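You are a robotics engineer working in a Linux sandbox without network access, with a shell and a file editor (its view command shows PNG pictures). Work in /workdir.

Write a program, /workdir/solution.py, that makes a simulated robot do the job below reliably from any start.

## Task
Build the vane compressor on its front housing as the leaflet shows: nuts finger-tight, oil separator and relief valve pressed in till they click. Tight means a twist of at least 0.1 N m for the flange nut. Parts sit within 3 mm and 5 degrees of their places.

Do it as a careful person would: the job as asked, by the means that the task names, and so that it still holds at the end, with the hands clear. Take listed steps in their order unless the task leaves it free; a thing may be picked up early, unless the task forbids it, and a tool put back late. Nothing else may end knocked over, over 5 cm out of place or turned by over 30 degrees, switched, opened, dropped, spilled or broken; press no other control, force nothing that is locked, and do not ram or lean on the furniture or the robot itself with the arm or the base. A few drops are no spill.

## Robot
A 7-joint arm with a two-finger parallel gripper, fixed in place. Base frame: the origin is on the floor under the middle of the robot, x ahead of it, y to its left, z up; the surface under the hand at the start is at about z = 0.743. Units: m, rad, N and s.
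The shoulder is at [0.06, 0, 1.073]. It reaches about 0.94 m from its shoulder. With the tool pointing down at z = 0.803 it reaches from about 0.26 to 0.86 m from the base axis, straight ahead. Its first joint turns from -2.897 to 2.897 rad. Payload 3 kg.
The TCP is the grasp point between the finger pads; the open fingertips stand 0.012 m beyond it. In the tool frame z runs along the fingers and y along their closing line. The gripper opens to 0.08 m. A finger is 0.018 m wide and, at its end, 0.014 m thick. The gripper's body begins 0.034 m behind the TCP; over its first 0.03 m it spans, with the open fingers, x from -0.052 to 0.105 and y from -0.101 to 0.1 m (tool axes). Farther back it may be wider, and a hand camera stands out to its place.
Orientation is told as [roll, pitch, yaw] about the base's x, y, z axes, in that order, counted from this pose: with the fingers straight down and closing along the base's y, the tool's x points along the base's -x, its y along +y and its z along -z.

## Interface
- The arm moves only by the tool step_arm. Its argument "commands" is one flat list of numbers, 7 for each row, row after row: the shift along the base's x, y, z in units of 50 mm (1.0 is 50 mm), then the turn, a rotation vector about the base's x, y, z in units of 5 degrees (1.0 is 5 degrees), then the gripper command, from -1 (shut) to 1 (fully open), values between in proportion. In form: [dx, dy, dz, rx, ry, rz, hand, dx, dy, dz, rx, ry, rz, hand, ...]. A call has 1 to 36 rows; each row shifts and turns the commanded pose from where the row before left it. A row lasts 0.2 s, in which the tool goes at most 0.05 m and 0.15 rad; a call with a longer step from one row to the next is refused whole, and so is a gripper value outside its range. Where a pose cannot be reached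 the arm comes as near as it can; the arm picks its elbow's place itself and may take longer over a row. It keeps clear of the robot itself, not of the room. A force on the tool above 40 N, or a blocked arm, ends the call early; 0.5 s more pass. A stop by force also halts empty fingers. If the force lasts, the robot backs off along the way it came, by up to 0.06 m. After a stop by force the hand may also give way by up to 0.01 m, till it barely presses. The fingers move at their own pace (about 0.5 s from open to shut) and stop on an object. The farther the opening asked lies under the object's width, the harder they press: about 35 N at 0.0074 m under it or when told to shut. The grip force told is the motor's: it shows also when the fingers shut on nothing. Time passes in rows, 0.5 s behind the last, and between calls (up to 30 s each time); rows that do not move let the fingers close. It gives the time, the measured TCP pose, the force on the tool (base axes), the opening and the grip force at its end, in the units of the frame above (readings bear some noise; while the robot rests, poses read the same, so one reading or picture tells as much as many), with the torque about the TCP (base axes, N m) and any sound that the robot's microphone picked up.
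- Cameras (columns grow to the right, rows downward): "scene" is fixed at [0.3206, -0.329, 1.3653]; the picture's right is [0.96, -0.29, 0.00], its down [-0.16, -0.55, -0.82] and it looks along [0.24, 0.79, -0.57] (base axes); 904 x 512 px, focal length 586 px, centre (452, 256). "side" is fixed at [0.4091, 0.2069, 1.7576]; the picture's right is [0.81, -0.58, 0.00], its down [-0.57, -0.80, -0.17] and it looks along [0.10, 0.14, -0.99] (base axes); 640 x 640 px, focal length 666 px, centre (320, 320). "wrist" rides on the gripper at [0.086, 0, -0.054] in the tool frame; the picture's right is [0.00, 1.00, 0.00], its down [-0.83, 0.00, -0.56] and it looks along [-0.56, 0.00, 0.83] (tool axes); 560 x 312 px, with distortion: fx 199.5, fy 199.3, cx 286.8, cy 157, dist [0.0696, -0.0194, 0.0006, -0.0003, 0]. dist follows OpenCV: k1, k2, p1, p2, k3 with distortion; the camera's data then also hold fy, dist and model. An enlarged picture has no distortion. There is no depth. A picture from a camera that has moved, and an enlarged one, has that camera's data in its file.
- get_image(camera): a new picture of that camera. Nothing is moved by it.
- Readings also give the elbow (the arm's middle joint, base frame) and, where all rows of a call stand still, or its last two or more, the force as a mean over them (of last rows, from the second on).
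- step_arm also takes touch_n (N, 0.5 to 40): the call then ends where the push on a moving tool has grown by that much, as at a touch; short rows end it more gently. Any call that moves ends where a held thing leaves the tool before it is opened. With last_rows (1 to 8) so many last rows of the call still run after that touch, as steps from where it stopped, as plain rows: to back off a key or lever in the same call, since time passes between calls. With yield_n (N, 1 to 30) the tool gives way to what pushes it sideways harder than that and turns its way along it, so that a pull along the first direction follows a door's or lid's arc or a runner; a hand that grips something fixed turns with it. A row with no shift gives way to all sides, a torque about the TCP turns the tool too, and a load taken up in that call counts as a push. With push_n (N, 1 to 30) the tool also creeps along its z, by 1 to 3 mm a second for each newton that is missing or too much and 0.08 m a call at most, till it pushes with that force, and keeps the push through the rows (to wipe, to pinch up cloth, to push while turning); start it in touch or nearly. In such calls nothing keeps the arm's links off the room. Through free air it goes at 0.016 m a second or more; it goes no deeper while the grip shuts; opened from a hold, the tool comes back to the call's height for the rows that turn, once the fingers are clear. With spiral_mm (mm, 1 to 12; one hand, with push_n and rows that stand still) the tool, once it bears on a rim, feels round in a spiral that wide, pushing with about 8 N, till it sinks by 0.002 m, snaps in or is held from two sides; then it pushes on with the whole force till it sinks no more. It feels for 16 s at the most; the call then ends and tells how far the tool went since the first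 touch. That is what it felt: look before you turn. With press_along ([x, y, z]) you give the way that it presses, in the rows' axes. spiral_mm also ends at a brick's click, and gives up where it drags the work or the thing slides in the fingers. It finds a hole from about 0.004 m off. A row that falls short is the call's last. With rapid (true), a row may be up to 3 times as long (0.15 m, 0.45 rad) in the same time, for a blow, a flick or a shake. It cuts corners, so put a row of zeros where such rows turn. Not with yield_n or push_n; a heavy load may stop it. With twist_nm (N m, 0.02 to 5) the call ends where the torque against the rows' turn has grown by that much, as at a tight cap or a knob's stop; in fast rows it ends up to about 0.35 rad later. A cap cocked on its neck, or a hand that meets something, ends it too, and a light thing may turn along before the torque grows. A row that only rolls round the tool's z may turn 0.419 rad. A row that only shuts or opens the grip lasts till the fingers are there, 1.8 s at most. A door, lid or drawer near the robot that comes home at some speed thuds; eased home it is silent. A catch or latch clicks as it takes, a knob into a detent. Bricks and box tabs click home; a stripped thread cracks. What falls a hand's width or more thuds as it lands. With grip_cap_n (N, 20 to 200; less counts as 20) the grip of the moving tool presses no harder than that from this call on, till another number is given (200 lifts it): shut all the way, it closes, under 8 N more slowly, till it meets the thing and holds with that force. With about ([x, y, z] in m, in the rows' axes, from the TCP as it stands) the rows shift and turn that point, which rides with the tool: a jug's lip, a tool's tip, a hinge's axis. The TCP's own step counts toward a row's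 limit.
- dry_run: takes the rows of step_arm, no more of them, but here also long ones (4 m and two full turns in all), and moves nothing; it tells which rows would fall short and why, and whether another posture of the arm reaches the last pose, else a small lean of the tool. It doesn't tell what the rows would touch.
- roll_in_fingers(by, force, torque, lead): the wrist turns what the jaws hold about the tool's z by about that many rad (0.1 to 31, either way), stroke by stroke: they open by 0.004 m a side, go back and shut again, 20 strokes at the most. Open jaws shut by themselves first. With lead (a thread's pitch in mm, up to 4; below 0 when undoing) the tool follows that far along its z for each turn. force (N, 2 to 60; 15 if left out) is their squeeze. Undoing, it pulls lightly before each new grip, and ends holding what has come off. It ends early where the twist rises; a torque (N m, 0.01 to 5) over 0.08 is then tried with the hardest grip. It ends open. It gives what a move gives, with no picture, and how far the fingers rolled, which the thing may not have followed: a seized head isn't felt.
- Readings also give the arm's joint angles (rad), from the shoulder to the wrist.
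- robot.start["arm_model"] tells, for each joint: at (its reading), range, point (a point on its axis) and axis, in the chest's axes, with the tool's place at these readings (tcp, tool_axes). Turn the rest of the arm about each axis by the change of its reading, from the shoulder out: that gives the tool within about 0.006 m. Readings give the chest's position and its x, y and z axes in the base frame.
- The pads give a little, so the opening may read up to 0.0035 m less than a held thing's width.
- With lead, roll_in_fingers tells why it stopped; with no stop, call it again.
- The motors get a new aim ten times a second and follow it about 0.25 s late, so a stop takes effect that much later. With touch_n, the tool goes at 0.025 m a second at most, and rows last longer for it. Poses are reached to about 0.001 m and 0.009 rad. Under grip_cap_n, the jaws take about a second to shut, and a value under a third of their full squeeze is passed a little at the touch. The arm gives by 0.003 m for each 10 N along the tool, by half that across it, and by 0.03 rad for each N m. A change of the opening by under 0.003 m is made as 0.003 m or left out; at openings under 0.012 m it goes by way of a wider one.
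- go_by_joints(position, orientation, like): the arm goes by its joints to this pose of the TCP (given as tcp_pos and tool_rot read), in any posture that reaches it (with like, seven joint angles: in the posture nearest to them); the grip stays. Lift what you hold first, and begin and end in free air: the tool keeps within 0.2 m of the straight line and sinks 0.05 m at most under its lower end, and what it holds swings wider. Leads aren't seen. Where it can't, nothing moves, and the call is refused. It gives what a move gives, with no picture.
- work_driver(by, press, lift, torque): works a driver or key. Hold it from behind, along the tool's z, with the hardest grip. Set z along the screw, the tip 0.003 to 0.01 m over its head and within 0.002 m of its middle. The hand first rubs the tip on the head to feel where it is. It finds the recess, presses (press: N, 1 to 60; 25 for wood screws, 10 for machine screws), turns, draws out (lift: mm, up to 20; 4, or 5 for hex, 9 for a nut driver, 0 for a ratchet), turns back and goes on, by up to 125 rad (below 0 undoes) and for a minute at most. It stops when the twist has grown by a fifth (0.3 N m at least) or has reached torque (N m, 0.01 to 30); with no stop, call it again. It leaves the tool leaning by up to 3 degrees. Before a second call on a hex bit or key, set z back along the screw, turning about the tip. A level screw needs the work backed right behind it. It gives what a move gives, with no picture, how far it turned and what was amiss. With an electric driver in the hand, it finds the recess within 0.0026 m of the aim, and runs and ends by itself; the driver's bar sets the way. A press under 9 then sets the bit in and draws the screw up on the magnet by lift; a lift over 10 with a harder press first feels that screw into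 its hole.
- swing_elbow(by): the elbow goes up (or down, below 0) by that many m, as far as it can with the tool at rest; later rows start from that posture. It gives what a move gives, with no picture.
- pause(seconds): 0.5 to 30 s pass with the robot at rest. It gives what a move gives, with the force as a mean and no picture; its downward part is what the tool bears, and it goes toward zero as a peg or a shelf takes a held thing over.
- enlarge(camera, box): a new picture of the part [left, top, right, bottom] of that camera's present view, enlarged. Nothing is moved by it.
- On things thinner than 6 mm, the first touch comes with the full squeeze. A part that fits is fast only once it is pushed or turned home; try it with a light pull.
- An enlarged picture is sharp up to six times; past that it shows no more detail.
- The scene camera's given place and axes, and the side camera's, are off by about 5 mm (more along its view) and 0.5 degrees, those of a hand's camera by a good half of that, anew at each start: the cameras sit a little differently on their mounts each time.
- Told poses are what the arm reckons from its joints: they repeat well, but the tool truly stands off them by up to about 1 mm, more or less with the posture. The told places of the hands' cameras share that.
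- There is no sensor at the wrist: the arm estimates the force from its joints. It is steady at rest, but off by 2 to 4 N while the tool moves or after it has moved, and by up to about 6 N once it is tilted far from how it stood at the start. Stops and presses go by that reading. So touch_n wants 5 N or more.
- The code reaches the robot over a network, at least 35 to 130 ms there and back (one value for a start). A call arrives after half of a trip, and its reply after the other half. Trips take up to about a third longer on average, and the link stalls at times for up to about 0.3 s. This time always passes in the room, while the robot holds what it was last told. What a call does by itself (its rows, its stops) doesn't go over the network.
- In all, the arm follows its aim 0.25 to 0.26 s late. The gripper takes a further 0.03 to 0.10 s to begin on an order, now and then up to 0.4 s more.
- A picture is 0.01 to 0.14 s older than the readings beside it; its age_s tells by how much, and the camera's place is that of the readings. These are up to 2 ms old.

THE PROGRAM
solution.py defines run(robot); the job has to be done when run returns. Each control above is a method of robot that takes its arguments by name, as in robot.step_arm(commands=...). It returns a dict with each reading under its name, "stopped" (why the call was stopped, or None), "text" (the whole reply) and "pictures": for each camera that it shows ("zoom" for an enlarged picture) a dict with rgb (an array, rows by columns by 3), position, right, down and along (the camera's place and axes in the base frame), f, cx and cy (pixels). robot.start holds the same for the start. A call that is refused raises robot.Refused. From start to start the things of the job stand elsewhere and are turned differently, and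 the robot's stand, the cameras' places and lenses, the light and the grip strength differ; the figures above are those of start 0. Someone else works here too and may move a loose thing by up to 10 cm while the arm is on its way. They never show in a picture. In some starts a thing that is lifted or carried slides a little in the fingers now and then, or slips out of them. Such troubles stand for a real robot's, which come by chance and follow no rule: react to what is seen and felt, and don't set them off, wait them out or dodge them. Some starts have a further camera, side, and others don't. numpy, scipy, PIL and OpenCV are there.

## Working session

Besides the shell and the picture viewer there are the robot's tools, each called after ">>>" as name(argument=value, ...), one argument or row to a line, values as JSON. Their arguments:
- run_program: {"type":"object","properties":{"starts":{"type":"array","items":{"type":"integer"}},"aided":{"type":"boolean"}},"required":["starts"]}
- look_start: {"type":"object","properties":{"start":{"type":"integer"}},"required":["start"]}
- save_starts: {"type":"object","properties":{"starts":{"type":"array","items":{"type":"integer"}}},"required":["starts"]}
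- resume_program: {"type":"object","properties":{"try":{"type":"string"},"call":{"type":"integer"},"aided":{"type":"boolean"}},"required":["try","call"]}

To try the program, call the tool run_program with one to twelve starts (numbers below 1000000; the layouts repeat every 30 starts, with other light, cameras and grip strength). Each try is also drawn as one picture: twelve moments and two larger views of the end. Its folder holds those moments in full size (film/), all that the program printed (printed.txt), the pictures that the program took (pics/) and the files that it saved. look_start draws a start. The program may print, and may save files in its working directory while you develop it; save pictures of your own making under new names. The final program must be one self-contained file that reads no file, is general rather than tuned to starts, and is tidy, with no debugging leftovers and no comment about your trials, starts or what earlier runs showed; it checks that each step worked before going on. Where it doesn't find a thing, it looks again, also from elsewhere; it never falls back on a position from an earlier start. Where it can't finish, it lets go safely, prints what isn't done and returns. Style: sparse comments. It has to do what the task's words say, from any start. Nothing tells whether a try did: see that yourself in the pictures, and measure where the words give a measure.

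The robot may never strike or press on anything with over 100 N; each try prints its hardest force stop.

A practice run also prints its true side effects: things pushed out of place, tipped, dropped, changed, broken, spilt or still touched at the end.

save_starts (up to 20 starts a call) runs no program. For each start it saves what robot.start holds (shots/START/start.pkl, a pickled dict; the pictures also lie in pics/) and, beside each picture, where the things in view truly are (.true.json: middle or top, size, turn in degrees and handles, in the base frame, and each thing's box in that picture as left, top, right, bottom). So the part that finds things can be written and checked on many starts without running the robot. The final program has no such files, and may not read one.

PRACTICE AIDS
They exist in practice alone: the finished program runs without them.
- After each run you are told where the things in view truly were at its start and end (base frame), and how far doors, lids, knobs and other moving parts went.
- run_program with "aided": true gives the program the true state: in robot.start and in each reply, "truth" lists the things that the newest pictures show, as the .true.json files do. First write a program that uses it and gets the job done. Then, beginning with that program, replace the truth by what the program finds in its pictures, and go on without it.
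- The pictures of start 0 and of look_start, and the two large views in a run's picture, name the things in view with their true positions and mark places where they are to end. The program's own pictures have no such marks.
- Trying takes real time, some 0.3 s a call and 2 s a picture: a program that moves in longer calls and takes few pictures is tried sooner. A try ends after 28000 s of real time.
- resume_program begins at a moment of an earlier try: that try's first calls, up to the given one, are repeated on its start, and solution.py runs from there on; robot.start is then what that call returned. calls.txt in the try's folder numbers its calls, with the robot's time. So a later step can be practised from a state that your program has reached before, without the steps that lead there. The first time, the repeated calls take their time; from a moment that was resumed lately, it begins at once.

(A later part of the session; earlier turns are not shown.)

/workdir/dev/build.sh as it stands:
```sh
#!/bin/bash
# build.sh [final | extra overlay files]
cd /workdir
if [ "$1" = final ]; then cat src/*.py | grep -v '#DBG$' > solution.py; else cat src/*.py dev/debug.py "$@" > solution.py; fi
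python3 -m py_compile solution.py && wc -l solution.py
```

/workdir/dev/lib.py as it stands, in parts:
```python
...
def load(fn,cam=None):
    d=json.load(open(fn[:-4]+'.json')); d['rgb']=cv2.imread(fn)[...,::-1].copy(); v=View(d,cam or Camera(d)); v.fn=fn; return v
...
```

```bash
cd /workdir && sed -n 450,535p runs/034_start43/printed.txt | cut -c1-330; echo; grep -n "=====" runs/034_start66/printed.txt | sed -n 9,11p; cat dev/debug.py
```

```text
[1298s #615]   settled 0 [ 0.38 -0.45 -0.43] [ 0.31 -0.18  0.29]
[1298s #616]   gripped 12.9 43.0 [ 2.2 -0.4  2.2]
[1311s #619]   in hand 0.48 [0.   0.18 0.51]
[1311s #619]   grasp now 0.70(1.7,0.1,-0.5)0.4deg
[1311s #619]   drift end plate [0.69 0.98 0.55] [ 0.15 -0.29 -0.  ] 0.0 yaw 93
        < v072_hover
[1318s #620]   settled 0 [ 0.26  0.01 -0.16] [ 0.09 -0.2   0.59]
[1326s #621]   led in 0.7 of 8.0 True [ 1.3  0.9 -0.7] [ 1.06 -0.06]
[1326s #621]   press 0.0 0.0 [ 1.3  0.9 -0.7] 12.8
[1331s #622]   press 0.0 2.9 [-0.8  0.5  5.7] 12.8
[1336s #623]   press 0.0 3.9 [-1.6  0.3  7.6] 12.8
[1342s #624]   eased in 0.7
[1347s #626]   in hand 0.7 [ 0.    0.03 -0.27]
[1347s #626]   drift end plate [0.71 0.99 0.56] [ 0.03 -0.37 -0.  ] 0.0 yaw 93
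        < v073_hover
[1364s #629]   settled 2 [ 0.05  0.21 -0.24] [-0.11 -0.21  0.59]
[1373s #630]   led in 0.9 of 8.0 True [ 1.1 -0.9  0.9] [ 0.15 -0.39]
[1373s #630]   press 0.0 0.0 [ 1.1 -0.9  0.9] 12.8
[1378s #631]   press 0.0 2.4 [-0.3 -1.1  4.6] 12.8
[1384s #632]   press 0.0 3.7 [-1.7 -1.4  8.8] 12.8
[1390s #633]   eased in 0.9
[1445s #634] spiral 4.014, -2.793]
the tool went since the first touch: [-0.0008, 0.0006, -0.0029]
chest position: [0.0001, -0.0, 1.073]
chest axes: [[1.0, 0.0, 0.0], [0.0, 1.0, 0.0], [0.0, 0.0, 1.0]]
stops so far: 1, the hardest at 44 N
stopped in row 2: it sank and bears again, or is held from two sides; the commanded pose is now the measured one
[1445s #634]   felt in 3.8 [-0.65 -0.03 -4.19]
[1445s #634]   press 0.0 0.0 [ 3.  -0.5 -0.1] 12.6
[1451s #635]   press -1.1 3.9 [ 1.4 -2.2  7.9] 12.9
[1457s #636]   press -2.7 6.4 [ 0.7 -1.6 12.4] 12.9
[1463s #637]   press -3.2 8.8 [-0.8 -2.1 16.9] 12.9
[1469s #638] heard snap
[1469s #638]   press -7.1 6.4 [ 2.6  0.7 14.4] 12.9
[1475s #639]   press -7.1 8.6 [-1.1 -1.  19.1] 12.9
[1489s #643]   drift end plate [0.68 0.98 0.47] [ 0.17 -0.4  -0.  ] -0.3 yaw 93
[1489s #643]   gauge [0.64 0.93 0.92] (0.3,-0.5,-0.0) yaw 12.1 tilt 0.0
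[1489s #643]      raised []
        < v074_gauge
[1489s #643]   gauged 0.64 0.0
[1492s #645]   press 0.0 -0.6 [0.2 0.8 0.7] 0.0
[1497s #646]   press -0.2 4.2 [-1.3  1.3  9.7] 0.0
[1502s #647]   press -0.3 9.1 [-6.   0.4 19.7] 0.0
[1508s #648]   press -0.4 12.3 [-5.  -0.2 25.1] 0.0
[1514s #649]   press -0.4 14.0 [-6.2 -0.2 29.1] 0.0
[1521s #650]   pressed to -0.0
[1525s #652]   drift end plate [0.64 0.96 0.5 ] [ 0.13 -0.37 -0.  ] -0.2 yaw 93
[1525s #652]   gauge [0.65 0.91 0.94] (-0.1,0.2,-0.0) yaw 9.4 tilt 0.0
[1525s #652]      raised []
        < v075_gauge
[1525s #652]   gauged 0.65 0.0
[1525s #652] checkpoint 17 [0.054, 0.335, 0.176, 2.065, -0.082, 0.75, -1.335]
[1525s #652] ===== oil separator 17 1156.5
[1526s #652] plan 0.2 Seat True part (239.0,31.6,-52.0) yaw 90.3 tilt 0.0 grasp (0.0,0.0,35.5) yaw 0.0 tilt 0.0 36 lean 0 strain 0
[1528s #654]   recheck 0.75 [-0.28 -0.13 -0.  ] 0.0
        < v076_recheck
[1531s #657]   settled 0 [-0.27  0.41 -1.02] [0.17 0.51 0.21]
[1532s #658]   gripped 21.9 42.3 [ 1.8 -0.3  1.2]
[1539s #661]   in hand 0.6 [0.   0.08 0.08]
[1539s #661]   drift end plate [0.69 0.97 0.45] [-0.06  0.03 -0.  ] -0.2 yaw 93
        < v077_hover
[1542s #663]   settled 1 [0.11 0.05 0.2 ] [-0.23  0.69 -0.11]
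[1548s #664]   led in 6.6 of 8.0 True [ 1.3 -1.2  1.3] [0.21 0.15]
[1548s #664]   press 0.0 0.0 [ 1.3 -1.2  1.3] 21.9
[1554s #665]   press -0.1 4.9 [-2.3 -2.2 10.5] 21.9
[1559s #666]   press -0.2 8.2 [-2.7 -1.6 15. ] 21.9
[1564s #667]   press -0.2 10.2 [-2.3 -2.5 18.6] 21.9
[1570s #668]   press -0.3 11.1 [-3.2 -2.3 20.3] 21.9
[1581s #672]   drift end plate [0.66 0.99 0.38] [ 0.02  0.02 -0.  ] 0.0 yaw 93
[1581s #672]   gauge [0.7  0.99 0.92] (-1.3,0.3,0.0) yaw 9.6 tilt 0.0
[1581s #672]      raised []
        < v078_gauge
[1581s #672]   gauged 0.7 0.0
[1584s #674]   press 0.0 0.3 [ 0.5 -0.1  0.7] 0.0
[1589s #675]   press -0.1 5.2 [-1.8 -0.9  9.3] 0.0
[1595s #676]   press -0.4 9.9 [-3.1  0.  17.4] 0.0
[1600s #677] heard snap
[1600s #677]   press -1.3 13.0 [-8.1 -1.5 24.3] 0.0
[1606s #678]   press -1.4 14.9 [-5.2 -1.  26.9] 0.0
[1614s #679]   pressed to -0.1
[1617s #681]   drift end plate [0.68 0.99 0.42] [ 0.02  0.17 -0.  ] 0.1 yaw 93
[1617s #681]   gauge [0.73 1.   0.94] (-0.2,0.1,-0.0) yaw 5.5 tilt 0.0
[1617s #681]      raised []
        < v079_gauge
[1617s #681]   gauged 0.73 0.0
[1617s #681] checkpoint 18 [0.058, 0.506, 0.162, 1.773, -0.101, 0.876, -1.349]

186:[488s #271] ===== valve sleeve 8 460.9
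207:[548s #302] ===== valve sleeve 9 519.5
228:[602s #340] ===== end plate 10 579.6


import time as _time, pickle as _pickle, traceback as _tb, os as _os
np.set_printoptions(suppress=True, linewidth=220, precision=2)
_t0 = _time.time(); _shown = [0]; _robot = [None]
def note(*a): print(f'[{_time.time() - _t0:.0f}s #{getattr(_robot[0], "_n", 0)}]', *a, flush=True)
def desc(p): return f"({p[0,3]:.1f},{p[1,3]:.1f},{p[2,3]:.1f}) yaw {heading(p[:,0])/DEG:.1f} tilt {tilt(p)/DEG:.1f}"
def show(v, items, screens=(), text=''):
    im = np.clip(v.rgb[..., ::-1], 0, 255).astype(np.uint8).copy()
    raw = cv2.imencode('.png', np.clip(v.rgb / v.camera.gain + .5, 0, 255).astype(np.uint8))[1]
    for i, (shape, pose) in enumerate(items):
        e, s = v.features(shape, pose, list(screens) + (items[:i] if text == 'hover' else []))
        for u in v.trace(e, pose)[1]: cv2.circle(im, tuple(int(x) for x in np.clip(u * 16, -1e6, 1e6)), 7, [(0,255,0),(255,0,255),(255,255,0),(0,0,255)][i % 4], -1, cv2.LINE_AA, 4)
    _shown[0] += 1
    label = f'{_shown[0]} {text}'
    cv2.putText(im, label, (4, 18), 0, .6, (0,0,0), 3); cv2.putText(im, label, (4, 18), 0, .6, (0,255,255), 1)
    name = f'v{_shown[0]:03d}_{text.split()[0]}'
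    cv2.imwrite(name + '.jpg', im)
    sc = lambda l: [(s.name, p) for s, p in l]
    _pickle.dump(dict(raw=raw, told=v.told, f=v.f, centre=v.centre, mount=v.camera.mount, gain=v.camera.gain, own=sc(v.screens), items=sc(items), screens=sc(screens)), open(name + '.pkl', 'wb'))
    print('        <', name)
def checkpoint(b):
    a = b.arm
    _pickle.dump(dict(things=[(t.shape.name, t.pose.tolist(), t.loose, t.setbacks) for t in b.bench.things], table=float(b.bench.table), clutter=b.bench.clutter.round().astype(int).tolist(),
                      mount=a.camera.mount.tolist(), gain=a.camera.gain.tolist(), aim=a.aim.tolist(), opening=float(a.opening), done=b.done), open(f'ck{b.done:02d}.pkl', 'wb'))
    note('checkpoint', b.done, a.reading['joint angles'])
def after_step(b):
    checkpoint(b)
    if 'truth' not in b.arm.robot.start: return
    H = b.survey.housing.pose
    for t in b.arm.robot.get_image(camera='wrist')['truth']:
        q = apply(inv(H), np.array(t['centre']) * 1e3)
        if np.hypot(*q[:2]) < 60 and t['name'] == STEPS[b.done - 1][0].name: note('  TRUTH', t['name'], q.round(1), round(t['yaw'] - heading(H[:3, 0]) / DEG, 1), t['tilt'], np.array(t['foot_top_z']) * 1e3 - H[2, 3])
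_run = run
def run(robot):
    _robot[0] = robot
    try: _run(robot)
    except Exception: print(_tb.format_exc())
    import resource; note('END'); note('ODD peak MB', resource.getrusage(0).ru_maxrss // 1024, 'cpu', round(_time.process_time()))
    print('\n' * 2500)
```

```bash
cd /workdir && grep -n "indexed" runs/034_start43/printed.txt | cut -c1-200; sed -n 186,228p runs/034_start66/printed.txt | cut -c1-230; sed -n 255,275p runs/034_start43/printed.txt | cut -c1-200; sed -n 352,360p runs/034_start43/calls.txt
```

```text
117:[304s #174]   indexed 72 15.6 [-0.8  0.3 -0.2] [-0.13, -0.12, -0.02] None
135:[348s #201]   indexed 74 15.5 [1.4 2.2 0. ] [-0.08, 0.04, 0.15] None
155:[394s #229]   indexed 84 15.5 [-0.9  1.7 -1.2] [-0.1, -0.29, -0.18] None
173:[438s #255]   indexed 76 15.6 [1.5 2.3 0.3] [-0.3, -0.25, 0.12] None
193:[485s #283]   indexed 78 15.6 [-0.3 -0.7 -1.2] [0.27, -0.35, -0.03] None
[488s #271] ===== valve sleeve 8 460.9
[493s #273] plan 1.54 Seat True part (76.9,-24.8,-62.0) yaw 174.5 tilt 0.0 grasp (-1.3,0.0,38.8) yaw 0.0 tilt 20.0 27 lean 20 strain 0
[497s #276]   recheck 0.72 [ 0.24 -1.06  0.  ] -0.0
        < v028_recheck
the fingers met something above the valve sleeve
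[518s #284] plan 0.32 Seat True part (217.3,100.0,-62.0) yaw 76.6 tilt 0.0 grasp (0.0,0.0,30.5) yaw 0.0 tilt 0.0 27 lean 0 strain 0
[522s #286]   recheck 0.56 [-0.06 -0.59 -0.  ] 0.0
        < v029_recheck
[525s #291]   settled 1 [ 0.5   0.29 -0.01] [-0.26 -0.25  0.57]
[526s #292]   gripped 12.4 41.2 [-1.4  1.2 -0.4]
[534s #295]   in hand 0.51 [ 0.   -0.12  0.2 ]
[534s #295]   drift oval cylinder [0.69 0.99 0.58] [ 0.3  -0.56 -0.  ] -0.3 yaw 77
        < v030_hover
[539s #298]   settled 2 [ 0.33  0.29 -0.3 ] [ 0.19 -0.04  0.81]
[544s #299]   led in 16.3 of 15.0 False [-0.4  0.8 -1.8] [0.03 0.19]
[547s #302]   drift oval cylinder [0.63 0.99 0.61] [ 0.47 -0.47 -0.01] -0.2 yaw 77
[547s #302]   gauge [0.49 0.53 0.43] (-0.6,0.1,-0.0) yaw 0.0 tilt 0.0
[548s #302]      raised [(2.4, 0.41), (2.4, 0.39), (10.4, 0.05), (10.9, 0.07), (12.9, 0.05), (14.8, 0.06), (16.5, 0.05), (16.1, 0.07), (20.9, 0.05), (20.7, 0.05), (22.4, 0.04), (21.9, 0.06), (27.5, 0.06), (27.7, 0.06), (28.3, 0.08
        < v031_gauge
[548s #302]   gauged 0.44 0.0
[548s #302] checkpoint 9 [-0.361, 0.522, 0.318, 1.868, -0.222, 0.787, -1.276]
[548s #302] ===== valve sleeve 9 519.5
[553s #304] plan 1.27 Seat True part (77.9,-24.3,-62.0) yaw 174.5 tilt 0.0 grasp (-1.3,0.0,38.8) yaw 0.0 tilt 20.0 27 lean 20 strain 0
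[556s #308]   recheck 0.72 [ 0.18  0.1  -0.  ] 0.0
        < v032_recheck
the fingers met something above the valve sleeve
[574s #318] plan 1.44 Seat True part (77.8,-24.2,-62.0) yaw 174.5 tilt 0.0 grasp (-1.8,0.0,33.2) yaw 0.0 tilt 30.0 27 lean 30 strain 0
[577s #321]   recheck 0.69 [0.15 0.17 0.  ] -0.0
        < v033_recheck
[581s #326]   settled 1 [0.13 0.77 0.06] [-0.43  0.1   0.4 ]
[581s #327]   gripped 12.2 41.3 [-1.4  2.1 -1.4]
[590s #331]   in hand 0.66 [ 0.   -0.44  0.05]
[590s #331]   drift oval cylinder [0.53 0.99 0.55] [ 0.47 -0.11 -0.01] -0.0 yaw 77
        < v034_hover
[592s #333]   settled 1 [-0.    0.08 -0.34] [ 0.1  -0.47  0.06]
[596s #334]   led in 15.5 of 15.0 False [-1.3  0.5 -1.9] [-0.   -0.32]
[601s #340]   drift oval cylinder [0.65 0.98 0.56] [ 0.21 -0.55 -0.  ] -0.2 yaw -13
[601s #340]   gauge [0.5  0.5  0.62] (-0.1,0.3,0.0) yaw 5.4 tilt 0.0
[602s #340]      raised [(3.2, 0.44), (3.5, 0.43), (2.3, 0.38), (3.9, 0.44), (6.3, 0.21), (6.1, 0.4), (15.0, 0.11), (15.6, 0.12), (16.4, 0.07), (17.9, 0.09), (17.6, 0.13), (24.6, 0.09), (24.9, 0.11), (28.0, 0.07), (28.3, 0.08), (3
        < v035_gauge
[602s #340]   gauged 0.42 0.0
[602s #340] checkpoint 10 [-0.286, 0.318, 0.239, 2.051, -0.113, 0.784, 0.25]
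[602s #340] ===== end plate 10 579.6
[584s #344]   settled 1 [ 0.18 -0.07 -0.11] [-0.16 -0.16  0.29]
[588s #345]   led in 0.9 of 2.5 False [-0.6 -1.5  4.3] [ 0.38 -0.27]
[588s #345]   press 0.0 2.3 [-0.6 -1.5  4.3] 23.0
[591s #346]   press 0.0 4.0 [-2.1 -2.   8.6] 23.0
[599s #350]   drift end plate [0.55 0.94 0.78] [ 0.08 -0.01 -0.  ] -0.1 yaw 18
[599s #350]   gauge [0.25 0.9  0.77] (0.2,-0.7,-0.0) yaw -19.1 tilt 0.0
[600s #350]      raised [(2.3, 0.24), (11.3, 0.25), (12.6, 0.37), (12.9, 0.33), (13.6, 0.53), (15.0, 0.64), (14.6, 0.68)]
        < v040_gauge
[600s #350]   gauged 0.63 14.6
[604s #352]   press 0.0 0.0 [ 0.   0.3 -0.2] 16.0
[608s #353]   press -0.7 4.3 [-1.8  0.4  6.6] 16.0
[613s #354]   press -3.9 6.1 [-1.7 -1.3 12.1] 16.0
[619s #355]   press -6.6 8.4 [-3.6 -2.1 16.8] 16.0
[623s #356]   press -11.4 7.8 [-0.4  0.4 14.1] 16.0
[629s #357]   pressed to 0.6
[632s #359]   drift end plate [0.65 0.99 0.72] [ 0.41  0.23 -0.  ] -0.1 yaw 18
[632s #359]   gauge [0.66 0.95 0.78] (0.1,0.7,-0.0) yaw 4.3 tilt 0.0
[632s #359]      raised []
        < v041_gauge
[632s #359]   gauged 0.66 0.0
[632s #359] checkpoint 12 [-0.192, 0.487, 0.431, 1.93, -0.286, 0.773, 0.087]
352 586.9 s step_arm
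353 588.1 s step_arm
354 589.3 s step_arm
355 590.5 s step_arm
356 591.9 s step_arm
357 593.5 s step_arm
358 593.6 s enlarge
359 596.6 s step_arm
360 596.7 s enlarge
```

```bash
cd /workdir && sed -n 168,340p src/f_survey.py; sed -n 1,22p src/g_plan.py
```

```text
    def enter_fixtures(self, scene):
        housing, table = self.housing.pose, self.bench.table
        facing = [shift(z=table) @ spin(heading(housing[:3, 0]) + a * DEG) for a in range(-12, 13, 2)]
        footprint = lattice(np.arange(-200, 201, 10), [12], [0])
        self.leaflet = self.enter_fixture(LEAFLET, scene, facing, self.on_table(0, 230), 250, footprint)
        footprint = lattice(*[np.arange(-65, 66, 13)] * 2, [0])
        self.tray = self.enter_fixture(TRAY, scene, upright(TRAY, table), housing[:3, 3], 450, footprint)
        for shape, places in RACKED.items():
            for place in places:
                self.bench.add(shape, self.tray.pose @ shift(*place))

    def enter_fixture(self, shape, scene, stances, around, reach, footprint):
        screens, scored = self.bench.others(), []
        for view in [scene] + self.views[1::2]:
            for _, pose in detect(shape, view, stances, around, reach, keep=6)[:3]:
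                for spread in (10, 3):
                    pose = refine(shape, pose, self.views, screens=screens, spread=spread)
                covered = 1 - bare_share(apply(pose, footprint), self.views).mean()
                scored.append((match(shape, pose, self.views, screens) * covered ** 2, pose))
            score, pose = best_of(scored)
            note(shape.name, [round(float(s), 2) for s, _ in scored], pose is not None and desc(inv(self.housing.pose) @ pose))  #DBG
            if score > 0.35:
                return self.bench.add(shape, pose, False)
        raise Setback(f'the {shape.name} is not in sight')

    def is_free(self, shape, pose, skip=()):
        middle = apply(pose, shape.middle)
        across, behind, _ = apply(inv(self.leaflet.pose), middle)
        return ((abs(across) > LEAFLET.high[0] or behind < 0)
                and self.bench.room(shape, shift(z=3) @ pose, [*skip, self.leaflet]) > -0.7
                and all(norm(t.centre - middle) > 10 for t in self.bench.things if t not in skip))

    def enter_parts(self, candidates, views):
        """Enters the best-confirmed of the (shape, pose) candidates, large parts first."""
        for large in (True, False):
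            scored, screens = [], self.bench.others()
            for shape, pose in candidates:
                if (shape.size > 60) == large and self.is_free(shape, pose):
                    showing = [v for v in views if v.shows(v.project(apply(pose, shape.middle)), 10)]
                    fits = [(refine(shape, pose, [v], screens=screens), [v], screens) for v in showing]
                    sight = np.array([evidence(shape, *fit)[2] for fit in fits])
                    score = sight @ [match(shape, *fit) for fit in fits] / max(sight.sum(), 0.6)
                    scored.append((score, shape, refine(shape, pose, showing, screens=screens)))
            for score, shape, pose in sorted(scored, key=lambda c: -c[0]):
                if score > 0.3 and self.is_free(shape, pose): note('   ', shape.name, round(score, 2), desc(inv(self.housing.pose) @ pose), len(self.bench.loose(shape)) < SCATTERED[shape])  #DBG
                if score > 0.4 and len(self.bench.loose(shape)) < SCATTERED[shape] and self.is_free(shape, pose):
                    self.bench.add(shape, pose)

    def enter_clutter(self):
        """Takes whatever else covers the table for as tall as a bottle."""
        ground = apply(self.housing.pose, lattice(np.arange(-500, 560, 7), np.arange(-400, 180, 7), [6 - FACE_HEIGHT]))
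        feet = ground[bare_share(ground, self.views) < 0.3]
        feet = feet[bare_share(feet, self.views, self.bench.others()) < 0.3]
        self.bench.clutter = (feet[:, None] + np.linspace(0, CLUTTER_HEIGHT - 6, 6)[:, None] * EZ).reshape(-1, 3)
        for thing in self.bench.things:
            self.bench.explain_clutter(thing)

    def supports(self):
        """Tops on which a fallen part can lie, as (height, middle, radius)."""
        housing = self.housing.pose[:3, 3]
        fitted = [t.shape for t in self.bench.things if not t.loose]
        deck = housing[2] + 40 * (CYLINDER in fitted) + 14 * (PLATE in fitted)
        return [(self.bench.table, housing, 2000), (self.bench.table + TRAY_TOP, self.tray.centre, 125),
                (self.bench.table + 10, housing, 95), (deck, housing, 52)]

    def displaceable(self, shape):
        """Loose things that a falling part of this shape may have knocked away."""
        return [t for t in self.bench.things if t.loose and t.shape.size < 60 < shape.size]

    def suspects(self, shape, view, point, reach):
        """Scored poses in which a lost part may lie. Steel is easily mistaken on anything but the table."""
        screens, found = self.bench.others(*self.displaceable(shape)), []
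        for height, middle, radius in self.supports():
            if norm((middle - point)[:2]) < radius + reach:
                area = (point, reach) if reach < radius else (middle, radius)
                fits = detect(shape, view, resting_stances(shape, height), *area, screens=screens, keep=12,
                              allowed=lambda pose: self.bench.bears(shape, pose) and self.is_plausible(shape, pose, [view]))
                trust = 0.7 if shape.paint == STEEL and height > self.bench.table else 1
                found += [(trust * score, pose) for score, pose in fits]
        for place in RACKED.get(shape, []):
            pose = refine(shape, self.tray.pose @ shift(*place), [view], RESTING / 100, screens=screens)
            found.append((match(shape, pose, [view], screens), pose))
        return [(score, pose) for score, pose in found if self.is_plausible(shape, pose, [view])]

    def is_plausible(self, shape, pose, views):
        """Whether a part in this pose touches something, cuts into nothing, is over the table and in sight."""
        skip = self.displaceable(shape)
        ring = np.array([polar(shape.radius + 10, k * 30 * DEG) for k in range(12)])
        ring += [*apply(pose, shape.middle)[:2], self.bench.table]
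        return (self.is_free(shape, shift(z=2) @ pose, skip) and self.bench.room(shape, pose) < 4
                and bare_share(ring, views, self.bench.others()).mean() > 0.25
                and evidence(shape, pose, views, self.bench.others(*skip))[2] > 0.5)

    def fit_closely(self, suspect, views):
        """Scores a suspect and corrects its pose; it lies askew only on another thing and if that fits much better."""
        shape, skip = suspect.shape, [suspect] + self.displaceable(suspect.shape)
        screens = self.bench.others(*skip)
        fits = [(0, match(shape, suspect.pose, views, screens), suspect.pose)]
        stances = resting_stances(shape, shape.lowest(suspect.pose))
        starts = [suspect.pose] + [p for _, p in detect(shape, views[-1], stances, suspect.centre, 10, screens=screens)[:2]]
        for start, spread, askew in itertools.product(starts, (1, 3), (False, True)):
            rolls = shape is not VANE and abs(start[2, 2]) < 0.2
            slack = LOOSE if askew else RESTING + [0, 0, 0.07, rolls, 0, 0]
            pose = refine(shape, start, views, slack, spin(heading(start[:3, 2])), screens, spread)
            propped = not askew or min(spacing(shape, pose, *other) for other in screens) < 2
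            if propped and self.is_free(shape, shift(z=-1) @ pose, skip):
                score = lenient_match(shape, pose, views, screens)
                sunk = max(-self.bench.room(shape, pose, skip), 0) if askew else shape.lowest(start) - shape.lowest(pose)
                fits.append((score * (0.75 if askew else 1), score, shift(z=sunk) @ pose))
        _, score, suspect.pose = best_of(fits)
        note('  confirm', shape.name, np.array([score]), desc(inv(self.housing.pose) @ suspect.pose)); show(views[-1], [(shape, suspect.pose)], screens, f'confirm {score:.2f}')  #DBG
        return score

    def confirm(self, shape, pose):
        """Looks closely at a suspected part from two sides; its pose, or None."""
        suspect, views, score = Thing(shape, pose), [], 0
        self.bench.things.append(suspect)
        for view in itertools.islice(self.watch(suspect.centre, shape.radius + 12, [suspect], 130 + shape.size), 2):
            views.append(view)
            score = self.fit_closely(suspect, views)
            if score < 0.35:
                break
        self.bench.things.remove(suspect)
        return suspect.pose if score > 0.43 else None

    def search(self, shape, rounds):
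        """Enters the first suspect that a close look confirms."""
        refuted = []
        for suspects in rounds:
            known = len(refuted)
            note('  suspects', [(round(float(s), 2), desc(inv(self.housing.pose) @ p)) for s, p in sorted(suspects, key=lambda c: -c[0])[:4]])  #DBG
            for score, pose in sorted(suspects, key=lambda c: -c[0]):
                foot = np.append(apply(pose, shape.middle)[:2], shape.lowest(pose))
                fresh = all(norm(foot - spot) > 15 or score > earlier + 0.08 for earlier, spot in refuted)
                if fresh and score > 0.28 and len(refuted) < known + 2:
                    pose = self.confirm(shape, pose)
                    if pose is not None:
                        return self.bench.add(shape, pose)
                    refuted.append((score, foot))
        return None

    def search_near(self, shape, point):
        point, views = np.array([*point[:2], self.bench.table]), []

        def rounds():
            for view in itertools.islice(self.watch(point, 120, self.bench.things, 270), 3):
                show(view, [], self.bench.others(), 'search')  #DBG
                views.append(view)
                yield self.suspects(shape, view, point, 220)

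        part = self.search(shape, rounds())
        if part or shape.paint == STEEL:
            return part
        spots = point + lattice(*[np.arange(-120, 121, 3)] * 2, np.arange(2, 135, 3))
        found = detect_askew(shape, views, spots, self.bench.others())
        return self.search(shape, [[(score, pose) for score, pose in found if self.is_plausible(shape, pose, views)]])

    def review(self, point):
        """Enters parts that have come to stand near a point unnoticed."""
        for view in itertools.islice(self.watch(point, 80, self.bench.things, 220), 2):
            for shape in filter(self.bench.loose, SCATTERED):
                stances = upright(shape, self.bench.table)
                for score, pose in detect(shape, view, stances, point, 110, screens=self.bench.others()):
                    if score > 0.55 and self.is_free(shape, pose) and self.is_plausible(shape, pose, [view]):
                        note('ODD review', shape.name, round(score, 2), desc(inv(self.housing.pose) @ pose))  #DBG
                        self.bench.add(shape, pose)

    def search_everywhere(self, shape):
        looks = itertools.chain(self.sweep(0), self.sweep(1.6, (-95, -70)), self.sweep(-1.2, (-95, 60)))
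        return self.search(shape, (self.suspects(shape, view, point, 160) for point, view in looks))


# ---------------------------------------------------------------- grasps

PAD_HALF = 8.8
LEAST_OPENING = 12.5
MOST_LEAN = 48 * DEG
STEEP = (0, 10, 20, 30, 45)
ANY_PITCH = STEEP + (55, 65, 90, 135, 155, 180)
Grasp = namedtuple('Grasp', 'cost pose width')
Plan = namedtuple('Plan', 'cost part grasp tool opening seat release')


def pinches(width, span, floors, at=np.eye(4), breadth=0.0, overhangs=(), pitches=ANY_PITCH, cost=0.0):
    """Grasps that close along y on a strip that runs along z.

    floors: how near the pads come to the part's far end; overhangs: how far they reach past the strip's middle.
    """
    strip = lattice(np.linspace(-0.4, 0.4, 3) * breadth, [0], np.arange(*span, 0.5))
    for pitch in sorted({sign * p * DEG for p in pitches for sign in (1, -1)}):
        extent = PAD_HALF * (abs(np.cos(pitch)) + abs(np.sin(pitch)))
        offsets = [0] + [sign * (extent - o) for o in overhangs for sign in (1, -1) if o < extent]
```

```bash
cd /workdir && dev/build.sh final && python3 -m pyflakes solution.py 2>&1 | head; awk 'length > 120 {print FILENAME": "FNR": "length}' solution.py; grep -n "note(\|show(\|desc(\|checkpoint\|DBG\|open(" solution.py | head; python3 - <<'E'
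import ast,re
src=open('/workdir/solution.py').read()
t=ast.parse(src)
names=[n.name for n in ast.walk(t) if isinstance(n,(ast.FunctionDef,ast.ClassDef))]
for n in t.body:
    if isinstance(n,ast.Assign):
        for x in ast.walk(n):
            if isinstance(x,ast.Name) and isinstance(x.ctx,ast.Store): names.append(x.id)
    if isinstance(n,(ast.Import,ast.ImportFrom)):
        names+= [a.asname or a.name for a in n.names]
for n in sorted(set(names)):
    if len(re.findall(r'\b'+n+r'\b',src))<2: print('unused',n)
for f in ast.walk(t):
    if isinstance(f,ast.FunctionDef):
        st={x.id for x in ast.walk(f) if isinstance(x,ast.Name) and isinstance(x.ctx,ast.Store)}|{a.arg for a in f.args.args}
        ld={x.id for x in ast.walk(f) if isinstance(x,ast.Name) and isinstance(x.ctx,ast.Load)}
        u=st-ld-{'_','self'}
        if u: print(f.name,u)
attrs_st={x.attr for x in ast.walk(t) if isinstance(x,ast.Attribute) and isinstance(x.ctx,ast.Store)}
attrs_ld={x.attr for x in ast.walk(t) if isinstance(x,ast.Attribute) and isinstance(x.ctx,ast.Load)}
print(attrs_st-attrs_ld)
E
```

```text
2095 solution.py
python3.13: No module named pyflakes
solution.py: 868: 121
solution.py: 906: 121
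solution.py: 1076: 123
solution.py: 1136: 128
solution.py: 1315: 124
solution.py: 1338: 124
solution.py: 1346: 121
solution.py: 1612: 121
solution.py: 1720: 125
solution.py: 2048: 122
unused run
deliver {'arm'}
set()
```

```bash
cd /workdir && python3 - <<'E'
import json,glob,collections
c=collections.Counter()
for f in glob.glob('shots/*/pics/*.true.json')+glob.glob('shots/*/*.true.json'):
    d=json.load(open(f))
    d=d if isinstance(d,list) else d.get('things',d)
    for t in d: c[t['name']]+=1
print(c)
E
for n in 868 906 1076 1136 1315 1338 1346 1612 1720 2048; do sed -n ${n}p solution.py; done; cat dev/ed.py; grep -h "no longer where" runs/03*/printed.txt runs/02[5-9]*/printed.txt | sort | uniq -c
```

```text
Counter({'vane': 225, 'flange nut': 180, 'needle bearing': 90, 'valve sleeve': 90, 'oval cylinder': 45, 'slotted rotor': 45, 'end plate': 45})
        for ascent, rest in self.bench.routes(self.aim, goal, self.gap if self.held else opening, self.held, self.grasp):
        """Pushes down, giving way sideways, till the tool stands under the force or a part clicks; returns that pose."""
        return not any(shape.hides(apply(inv(pose), spot), apply(inv(pose), eye))[0] for shape, pose in self.others(*skip))
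                                      and unit(ray) @ camera[:3, 2] > 0.88 and self.bench.in_sight(point, self.arm.pose, skip)):
                              allowed=lambda pose: self.bench.bears(shape, pose) and self.is_plausible(shape, pose, [view]))
        starts = [suspect.pose] + [p for _, p in detect(shape, views[-1], stances, suspect.centre, 10, screens=screens)[:2]]
                sunk = max(-self.bench.room(shape, pose, skip), 0) if askew else shape.lowest(start) - shape.lowest(pose)
        return any(self.easiest([(0, pose @ grasp.pose) for pose in poses], [(0, grasp.width + 14)], part)[1] is not None
        obstacles = np.vstack([self.bench.clutter] + [apply(pose, shape.feelers) for shape, pose in self.bench.others(part)])
                    for h in (np.arange(2.5, seat.mouth + 2, 3) if felt is None else [felt]) if score < 0.6 and h > FLUSH]
def sub(f,a,b):
    import glob
    f=glob.glob(f'/workdir/src/{f}_*.py')[0] if len(f)==1 else f
    s=open(f).read(); assert s.count(a)==1,(f,a,s.count(a)); open(f,'w').write(s.replace(a,b))
def between(f,a,z,b):
    import glob
    f=glob.glob(f'/workdir/src/{f}_*.py')[0]
    s=open(f).read(); assert s.count(a)==1,(f,a,s.count(a)); i=s.index(a); j=s.index(z,i) if z else len(s); open(f,'w').write(s[:i]+b+s[j:])
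      1 the end plate is no longer where it was
      2 the flange nut is no longer where it was
      3 the needle bearing is no longer where it was
      1 the oval cylinder is no longer where it was
      2 the vane is no longer where it was
```

```bash
cd /workdir && for f in $(grep -l "vane is no longer where" runs/0*/printed.txt); do echo $f; grep -B4 -A8 "vane is no longer where" $f | cut -c1-260; done; grep -h "^\[.*\] tray" runs/03*/printed.txt | cut -c1-200
```

```text
runs/016_start1/printed.txt
[545s #325]   felt in 15.7 [-3.61  1.22  8.97]
[549s #327] plan 1.32 Seat True part (234.3,-92.0,-57.0) yaw 89.9 tilt 0.0 grasp (2.3,0.0,39.5) yaw 0.0 tilt 0.0 12 lean 0 strain 0
[551s #329]   recheck 0.38 [ 1.36  0.42 -0.  ] 0.7
        < v042_recheck
the vane is no longer where it was
[557s #332]   suspects [(0.74, '(233.8,-53.0,-36.0) yaw 52.0 tilt 90.0'), (0.59, '(236.1,-84.2,-44.0) yaw 97.0 tilt 0.0'), (0.59, '(236.5,-84.2,-44.0) yaw -86.0 tilt 0.0'), (0.51, '(268.8,-81.7,-44.0) yaw 173.5 tilt 0.0')]
        < v043_search
[560s #334]   confirm vane [0.75 0.75 0.84 0.82] (233.1,-51.4,-40.8) yaw 54.8 tilt 90.6
        < v044_confirm
[563s #336]   confirm vane [0.48 0.46 0.81 0.81] (233.2,-53.5,-36.3) yaw 114.2 tilt 91.3
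        < v045_confirm
[564s #336] plan 0.96 Seat True part (208.3,-92.0,-57.0) yaw 89.9 tilt 0.0 grasp (2.3,0.0,39.5) yaw 0.0 tilt 0.0 18 lean 0 strain 0
[568s #338]   recheck 0.78 [-0.26  0.74 -0.  ] 1.5
--
[607s #356]   led in 7.8 of 7.0 False [-0.2  0.2 -1.4] [-0.41  0.19]
[610s #358] plan 1.95 Seat True part (260.3,-92.1,-57.0) yaw 89.9 tilt 0.0 grasp (2.3,0.0,39.5) yaw 0.0 tilt 0.0 12 lean 0 strain 0
[612s #360]   recheck 0.21 [-16.7   -2.57   0.  ] 89.6
        < v050_recheck
the vane is no longer where it was
[617s #363]   suspects [(0.86, '(221.9,-98.9,-42.0) yaw -176.9 tilt 90.0'), (0.82, '(269.1,-99.3,-42.0) yaw 175.8 tilt 90.0'), (0.52, '(270.8,-79.7,-44.0) yaw 148.1 tilt 0.0'), (0.48, '(265.8,-97.4,-44.0) yaw -175.2 tilt 0.0')]
        < v051_search
[620s #365]   confirm vane [0.87 0.87 0.93 0.94] (222.0,-98.4,-42.7) yaw -176.7 tilt 91.7
        < v052_confirm
[622s #367]   confirm vane [0.76 0.75 0.88 0.86] (222.0,-98.9,-42.4) yaw -176.7 tilt 90.1
        < v053_confirm
[623s #367] plan 0.93 Seat True part (234.3,-92.0,-57.0) yaw 89.9 tilt 0.0 grasp (2.3,0.0,39.5) yaw 0.0 tilt 0.0 18 lean 0 strain 0
[625s #369]   recheck 0.41 [-4.4   1.67  0.  ] 4.5
--
the grip on the vane failed
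[632s #376] plan 0.88 Seat True part (233.6,-96.7,-57.0) yaw 94.4 tilt 0.0 grasp (2.3,0.0,39.5) yaw 0.0 tilt 0.0 18 lean 0 strain 0
[633s #378]   recheck 0.26 [-3.81 -1.86 -0.  ] -27.9
        < v055_recheck
the vane is no longer where it was
[637s #381]   suspects [(0.82, '(269.4,-99.3,-42.0) yaw 176.1 tilt 90.0'), (0.5, '(219.9,-76.6,-44.0) yaw -120.1 tilt 0.0'), (0.4, '(268.0,-82.0,-44.0) yaw 178.4 tilt 0.0')]
        < v056_search
[640s #383]   confirm vane [0.81 0.81 0.93 0.93] (269.3,-98.5,-45.4) yaw 175.9 tilt 87.6
        < v057_confirm
[642s #385]   confirm vane [0.63 0.64 0.76 0.77] (269.3,-99.3,-42.1) yaw 176.0 tilt 90.2
        < v058_confirm
the fingers cannot get at the vane
[651s #386]   suspects [(0.6, '(231.5,-90.9,-42.0) yaw -176.7 tilt 90.0')]
runs/026_start1/printed.txt
[667s #322] ===== vane 6 563.4
[668s #322] plan 0.76 Seat True part (158.9,-93.1,-57.0) yaw 84.2 tilt 0.0 grasp (2.3,0.0,30.5) yaw 0.0 tilt 0.0 18 lean 0 strain 0
[672s #324]   recheck 0.39 [0.12 0.4  0.  ] -3.4
        < v043_recheck
the vane is no longer where it was
        < v044_search
[679s #327]   suspects []
        < v045_search
[688s #329]   suspects [(0.8, '(157.2,-92.2,-62.0) yaw -88.2 tilt 0.0'), (0.8, '(157.2,-92.1,-62.0) yaw 91.3 tilt 0.0'), (0.61, '(155.4,-92.2,-57.0) yaw 89.7 tilt 0.0'), (0.5, '(160.9,-91.9,-44.0) yaw 88.4 tilt 0.0')]
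[694s #331]   confirm vane [0] (157.2,-92.2,-62.0) yaw -88.2 tilt 0.0
        < v046_confirm
        < v047_search
[701s #333]   suspects [(0.61, '(156.9,-92.3,-44.0) yaw 106.2 tilt 0.0'), (0.58, '(157.0,-92.2,-44.0) yaw -88.6 tilt 0.0')]
runs/029_start7/printed.txt
        < v043_confirm
[615s #348] plan 0.87 Seat False part (293.5,-72.2,-58.2) yaw 89.2 tilt 3.4 grasp (0.0,0.0,24.5) yaw 90.0 tilt 0.0 30 lean 3 strain 0
[626s #350]   recheck 0.02 [ 0.63  0.08 -0.  ] 28.1
        < v044_recheck
the vane is no longer where it was
        < v045_search
[634s #353]   suspects [(0.69, '(442.5,-115.6,-62.0) yaw 111.8 tilt 0.0'), (0.67, '(442.6,-115.8,-62.0) yaw 103.2 tilt 0.0'), (0.58, '(287.7,-75.9,-62.0) yaw 157.4 tilt 0.0'), (0.55, '(287.9,-59.9,-62.0) yaw 155.7 tilt 0.0')]
[639s #355]   confirm vane [0.25] (447.6,-123.9,-62.0) yaw -142.9 tilt 0.0
        < v046_confirm
[641s #357]   confirm vane [0.47] (288.0,-78.0,-61.3) yaw 143.8 tilt 7.6
        < v047_confirm
[645s #359]   confirm vane [0.27] (288.0,-78.0,-61.3) yaw 143.8 tilt 7.6
        < v048_confirm
[121s #72] tray [0.77, 0.59, 0.21] (208.1,-35.5,-62.0) yaw 89.7 tilt 0.0
[118s #74] tray [0.71, 0.54, 0.16] (212.8,-23.9,-62.0) yaw 90.9 tilt 0.0
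[132s #80] tray [0.75, 0.57, 0.22] (207.3,-45.5,-62.0) yaw 89.3 tilt 0.0
[123s #74] tray [0.68, 0.52, 0.31] (184.5,-16.5,-62.0) yaw 88.2 tilt 0.0
[140s #78] tray [0.7, 0.54, 0.31] (229.8,-94.0,-62.0) yaw 88.7 tilt 0.0
[129s #72] tray [0.73, 0.56, 0.32] (205.5,-49.4,-62.0) yaw 84.0 tilt 0.0
[153s #78] tray [0.67, 0.52, 0.18] (195.5,-24.7,-62.0) yaw 90.0 tilt 0.0
[122s #76] tray [0.79, 0.6, 0.26] (195.6,-24.7,-62.0) yaw 90.0 tilt 0.0
[189s #72] tray [0.64, 0.49, 0.28] (204.9,-50.5,-62.0) yaw 83.7 tilt 0.0
[206s #78] tray [0.69, 0.54, 0.17] (199.4,-40.1,-61.9) yaw 88.0 tilt 0.0
[182s #73] tray [0.72, 0.52, 0.32] (193.1,15.1,-62.0) yaw 95.4 tilt 0.0
[185s #76] tray [0.77, 0.57, 0.31] (186.5,-39.1,-62.0) yaw 87.2 tilt 0.0
[124s #79] tray [0.77, 0.57, 0.33] (218.1,15.3,-62.0) yaw 106.1 tilt 0.0
[127s #74] tray [0.6, 0.23, 0.17] (195.7,-23.6,-62.0) yaw 90.3 tilt 0.0
[132s #73] tray [0.73, 0.54, 0.26] (189.9,34.5,-62.0) yaw 93.0 tilt 0.0
[133s #72] tray [0.69, 0.54, 0.3] (204.9,-49.2,-62.0) yaw 84.0 tilt 0.0
```

```bash
cd /workdir && grep -h -o "'name': '[a-z -]*'" runs/*/printed.txt | sort | uniq -c; find runs -name "*.true.json" | wc -l; find runs -name "*.true.json" | xargs cat 2>/dev/null | grep -o '"name": "[a-z -]*"' | sort | uniq -c; ls runs | head -30; grep -h -i "tray\|housing" runs/00[1-9]*/printed.txt | head -5 | cut -c1-300
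```

```text
      1 'name': 'end plate'
      4 'name': 'flange nut'
     64 'name': 'needle bearing'
      1 'name': 'oval cylinder'
      1 'name': 'slotted rotor'
      2 'name': 'valve sleeve'
      5 'name': 'vane'
0
001_start0
003_start0
004_start0
005_start0
006_start0
007_start0
007_start13
007_start4
008_start0
009_start0
010_start0
011_start0
012_start0
013_start0
013_start3
014_start1
014_start10
014_start11
014_start12
014_start2
014_start5
014_start8
014_start9
015_start1
016_start1
017_start1
018_start1
019_start1
020_start2
021_start2
zoom housing [133, 0, 438, 161] 378.1 282.0 290.0 ['stopped', 'text', '1.90 times; it has an f, cx and cy of its own', 'pictures']
zoom housing [152, 48, 419, 197] 422.9 282.3 227.2 ['stopped', 'text', '2.12 times; it has an f, cx and cy of its own', 'pictures']
zoom housing [152, 48, 420, 198] 419.9 281.3 225.6 ['stopped', 'text', '2.10 times; it has an f, cx and cy of its own', 'pictures']
zoom housing [153, 49, 421, 198] 422.6 279.3 225.0 ['stopped', 'text', '2.12 times; it has an f, cx and cy of its own', 'pictures']
zoom tray [47, 0, 523, 217] 248.3 281.6 190.4 ['stopped', 'text', '1.24 times; it has an f, cx and cy of its own', 'pictures']
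```

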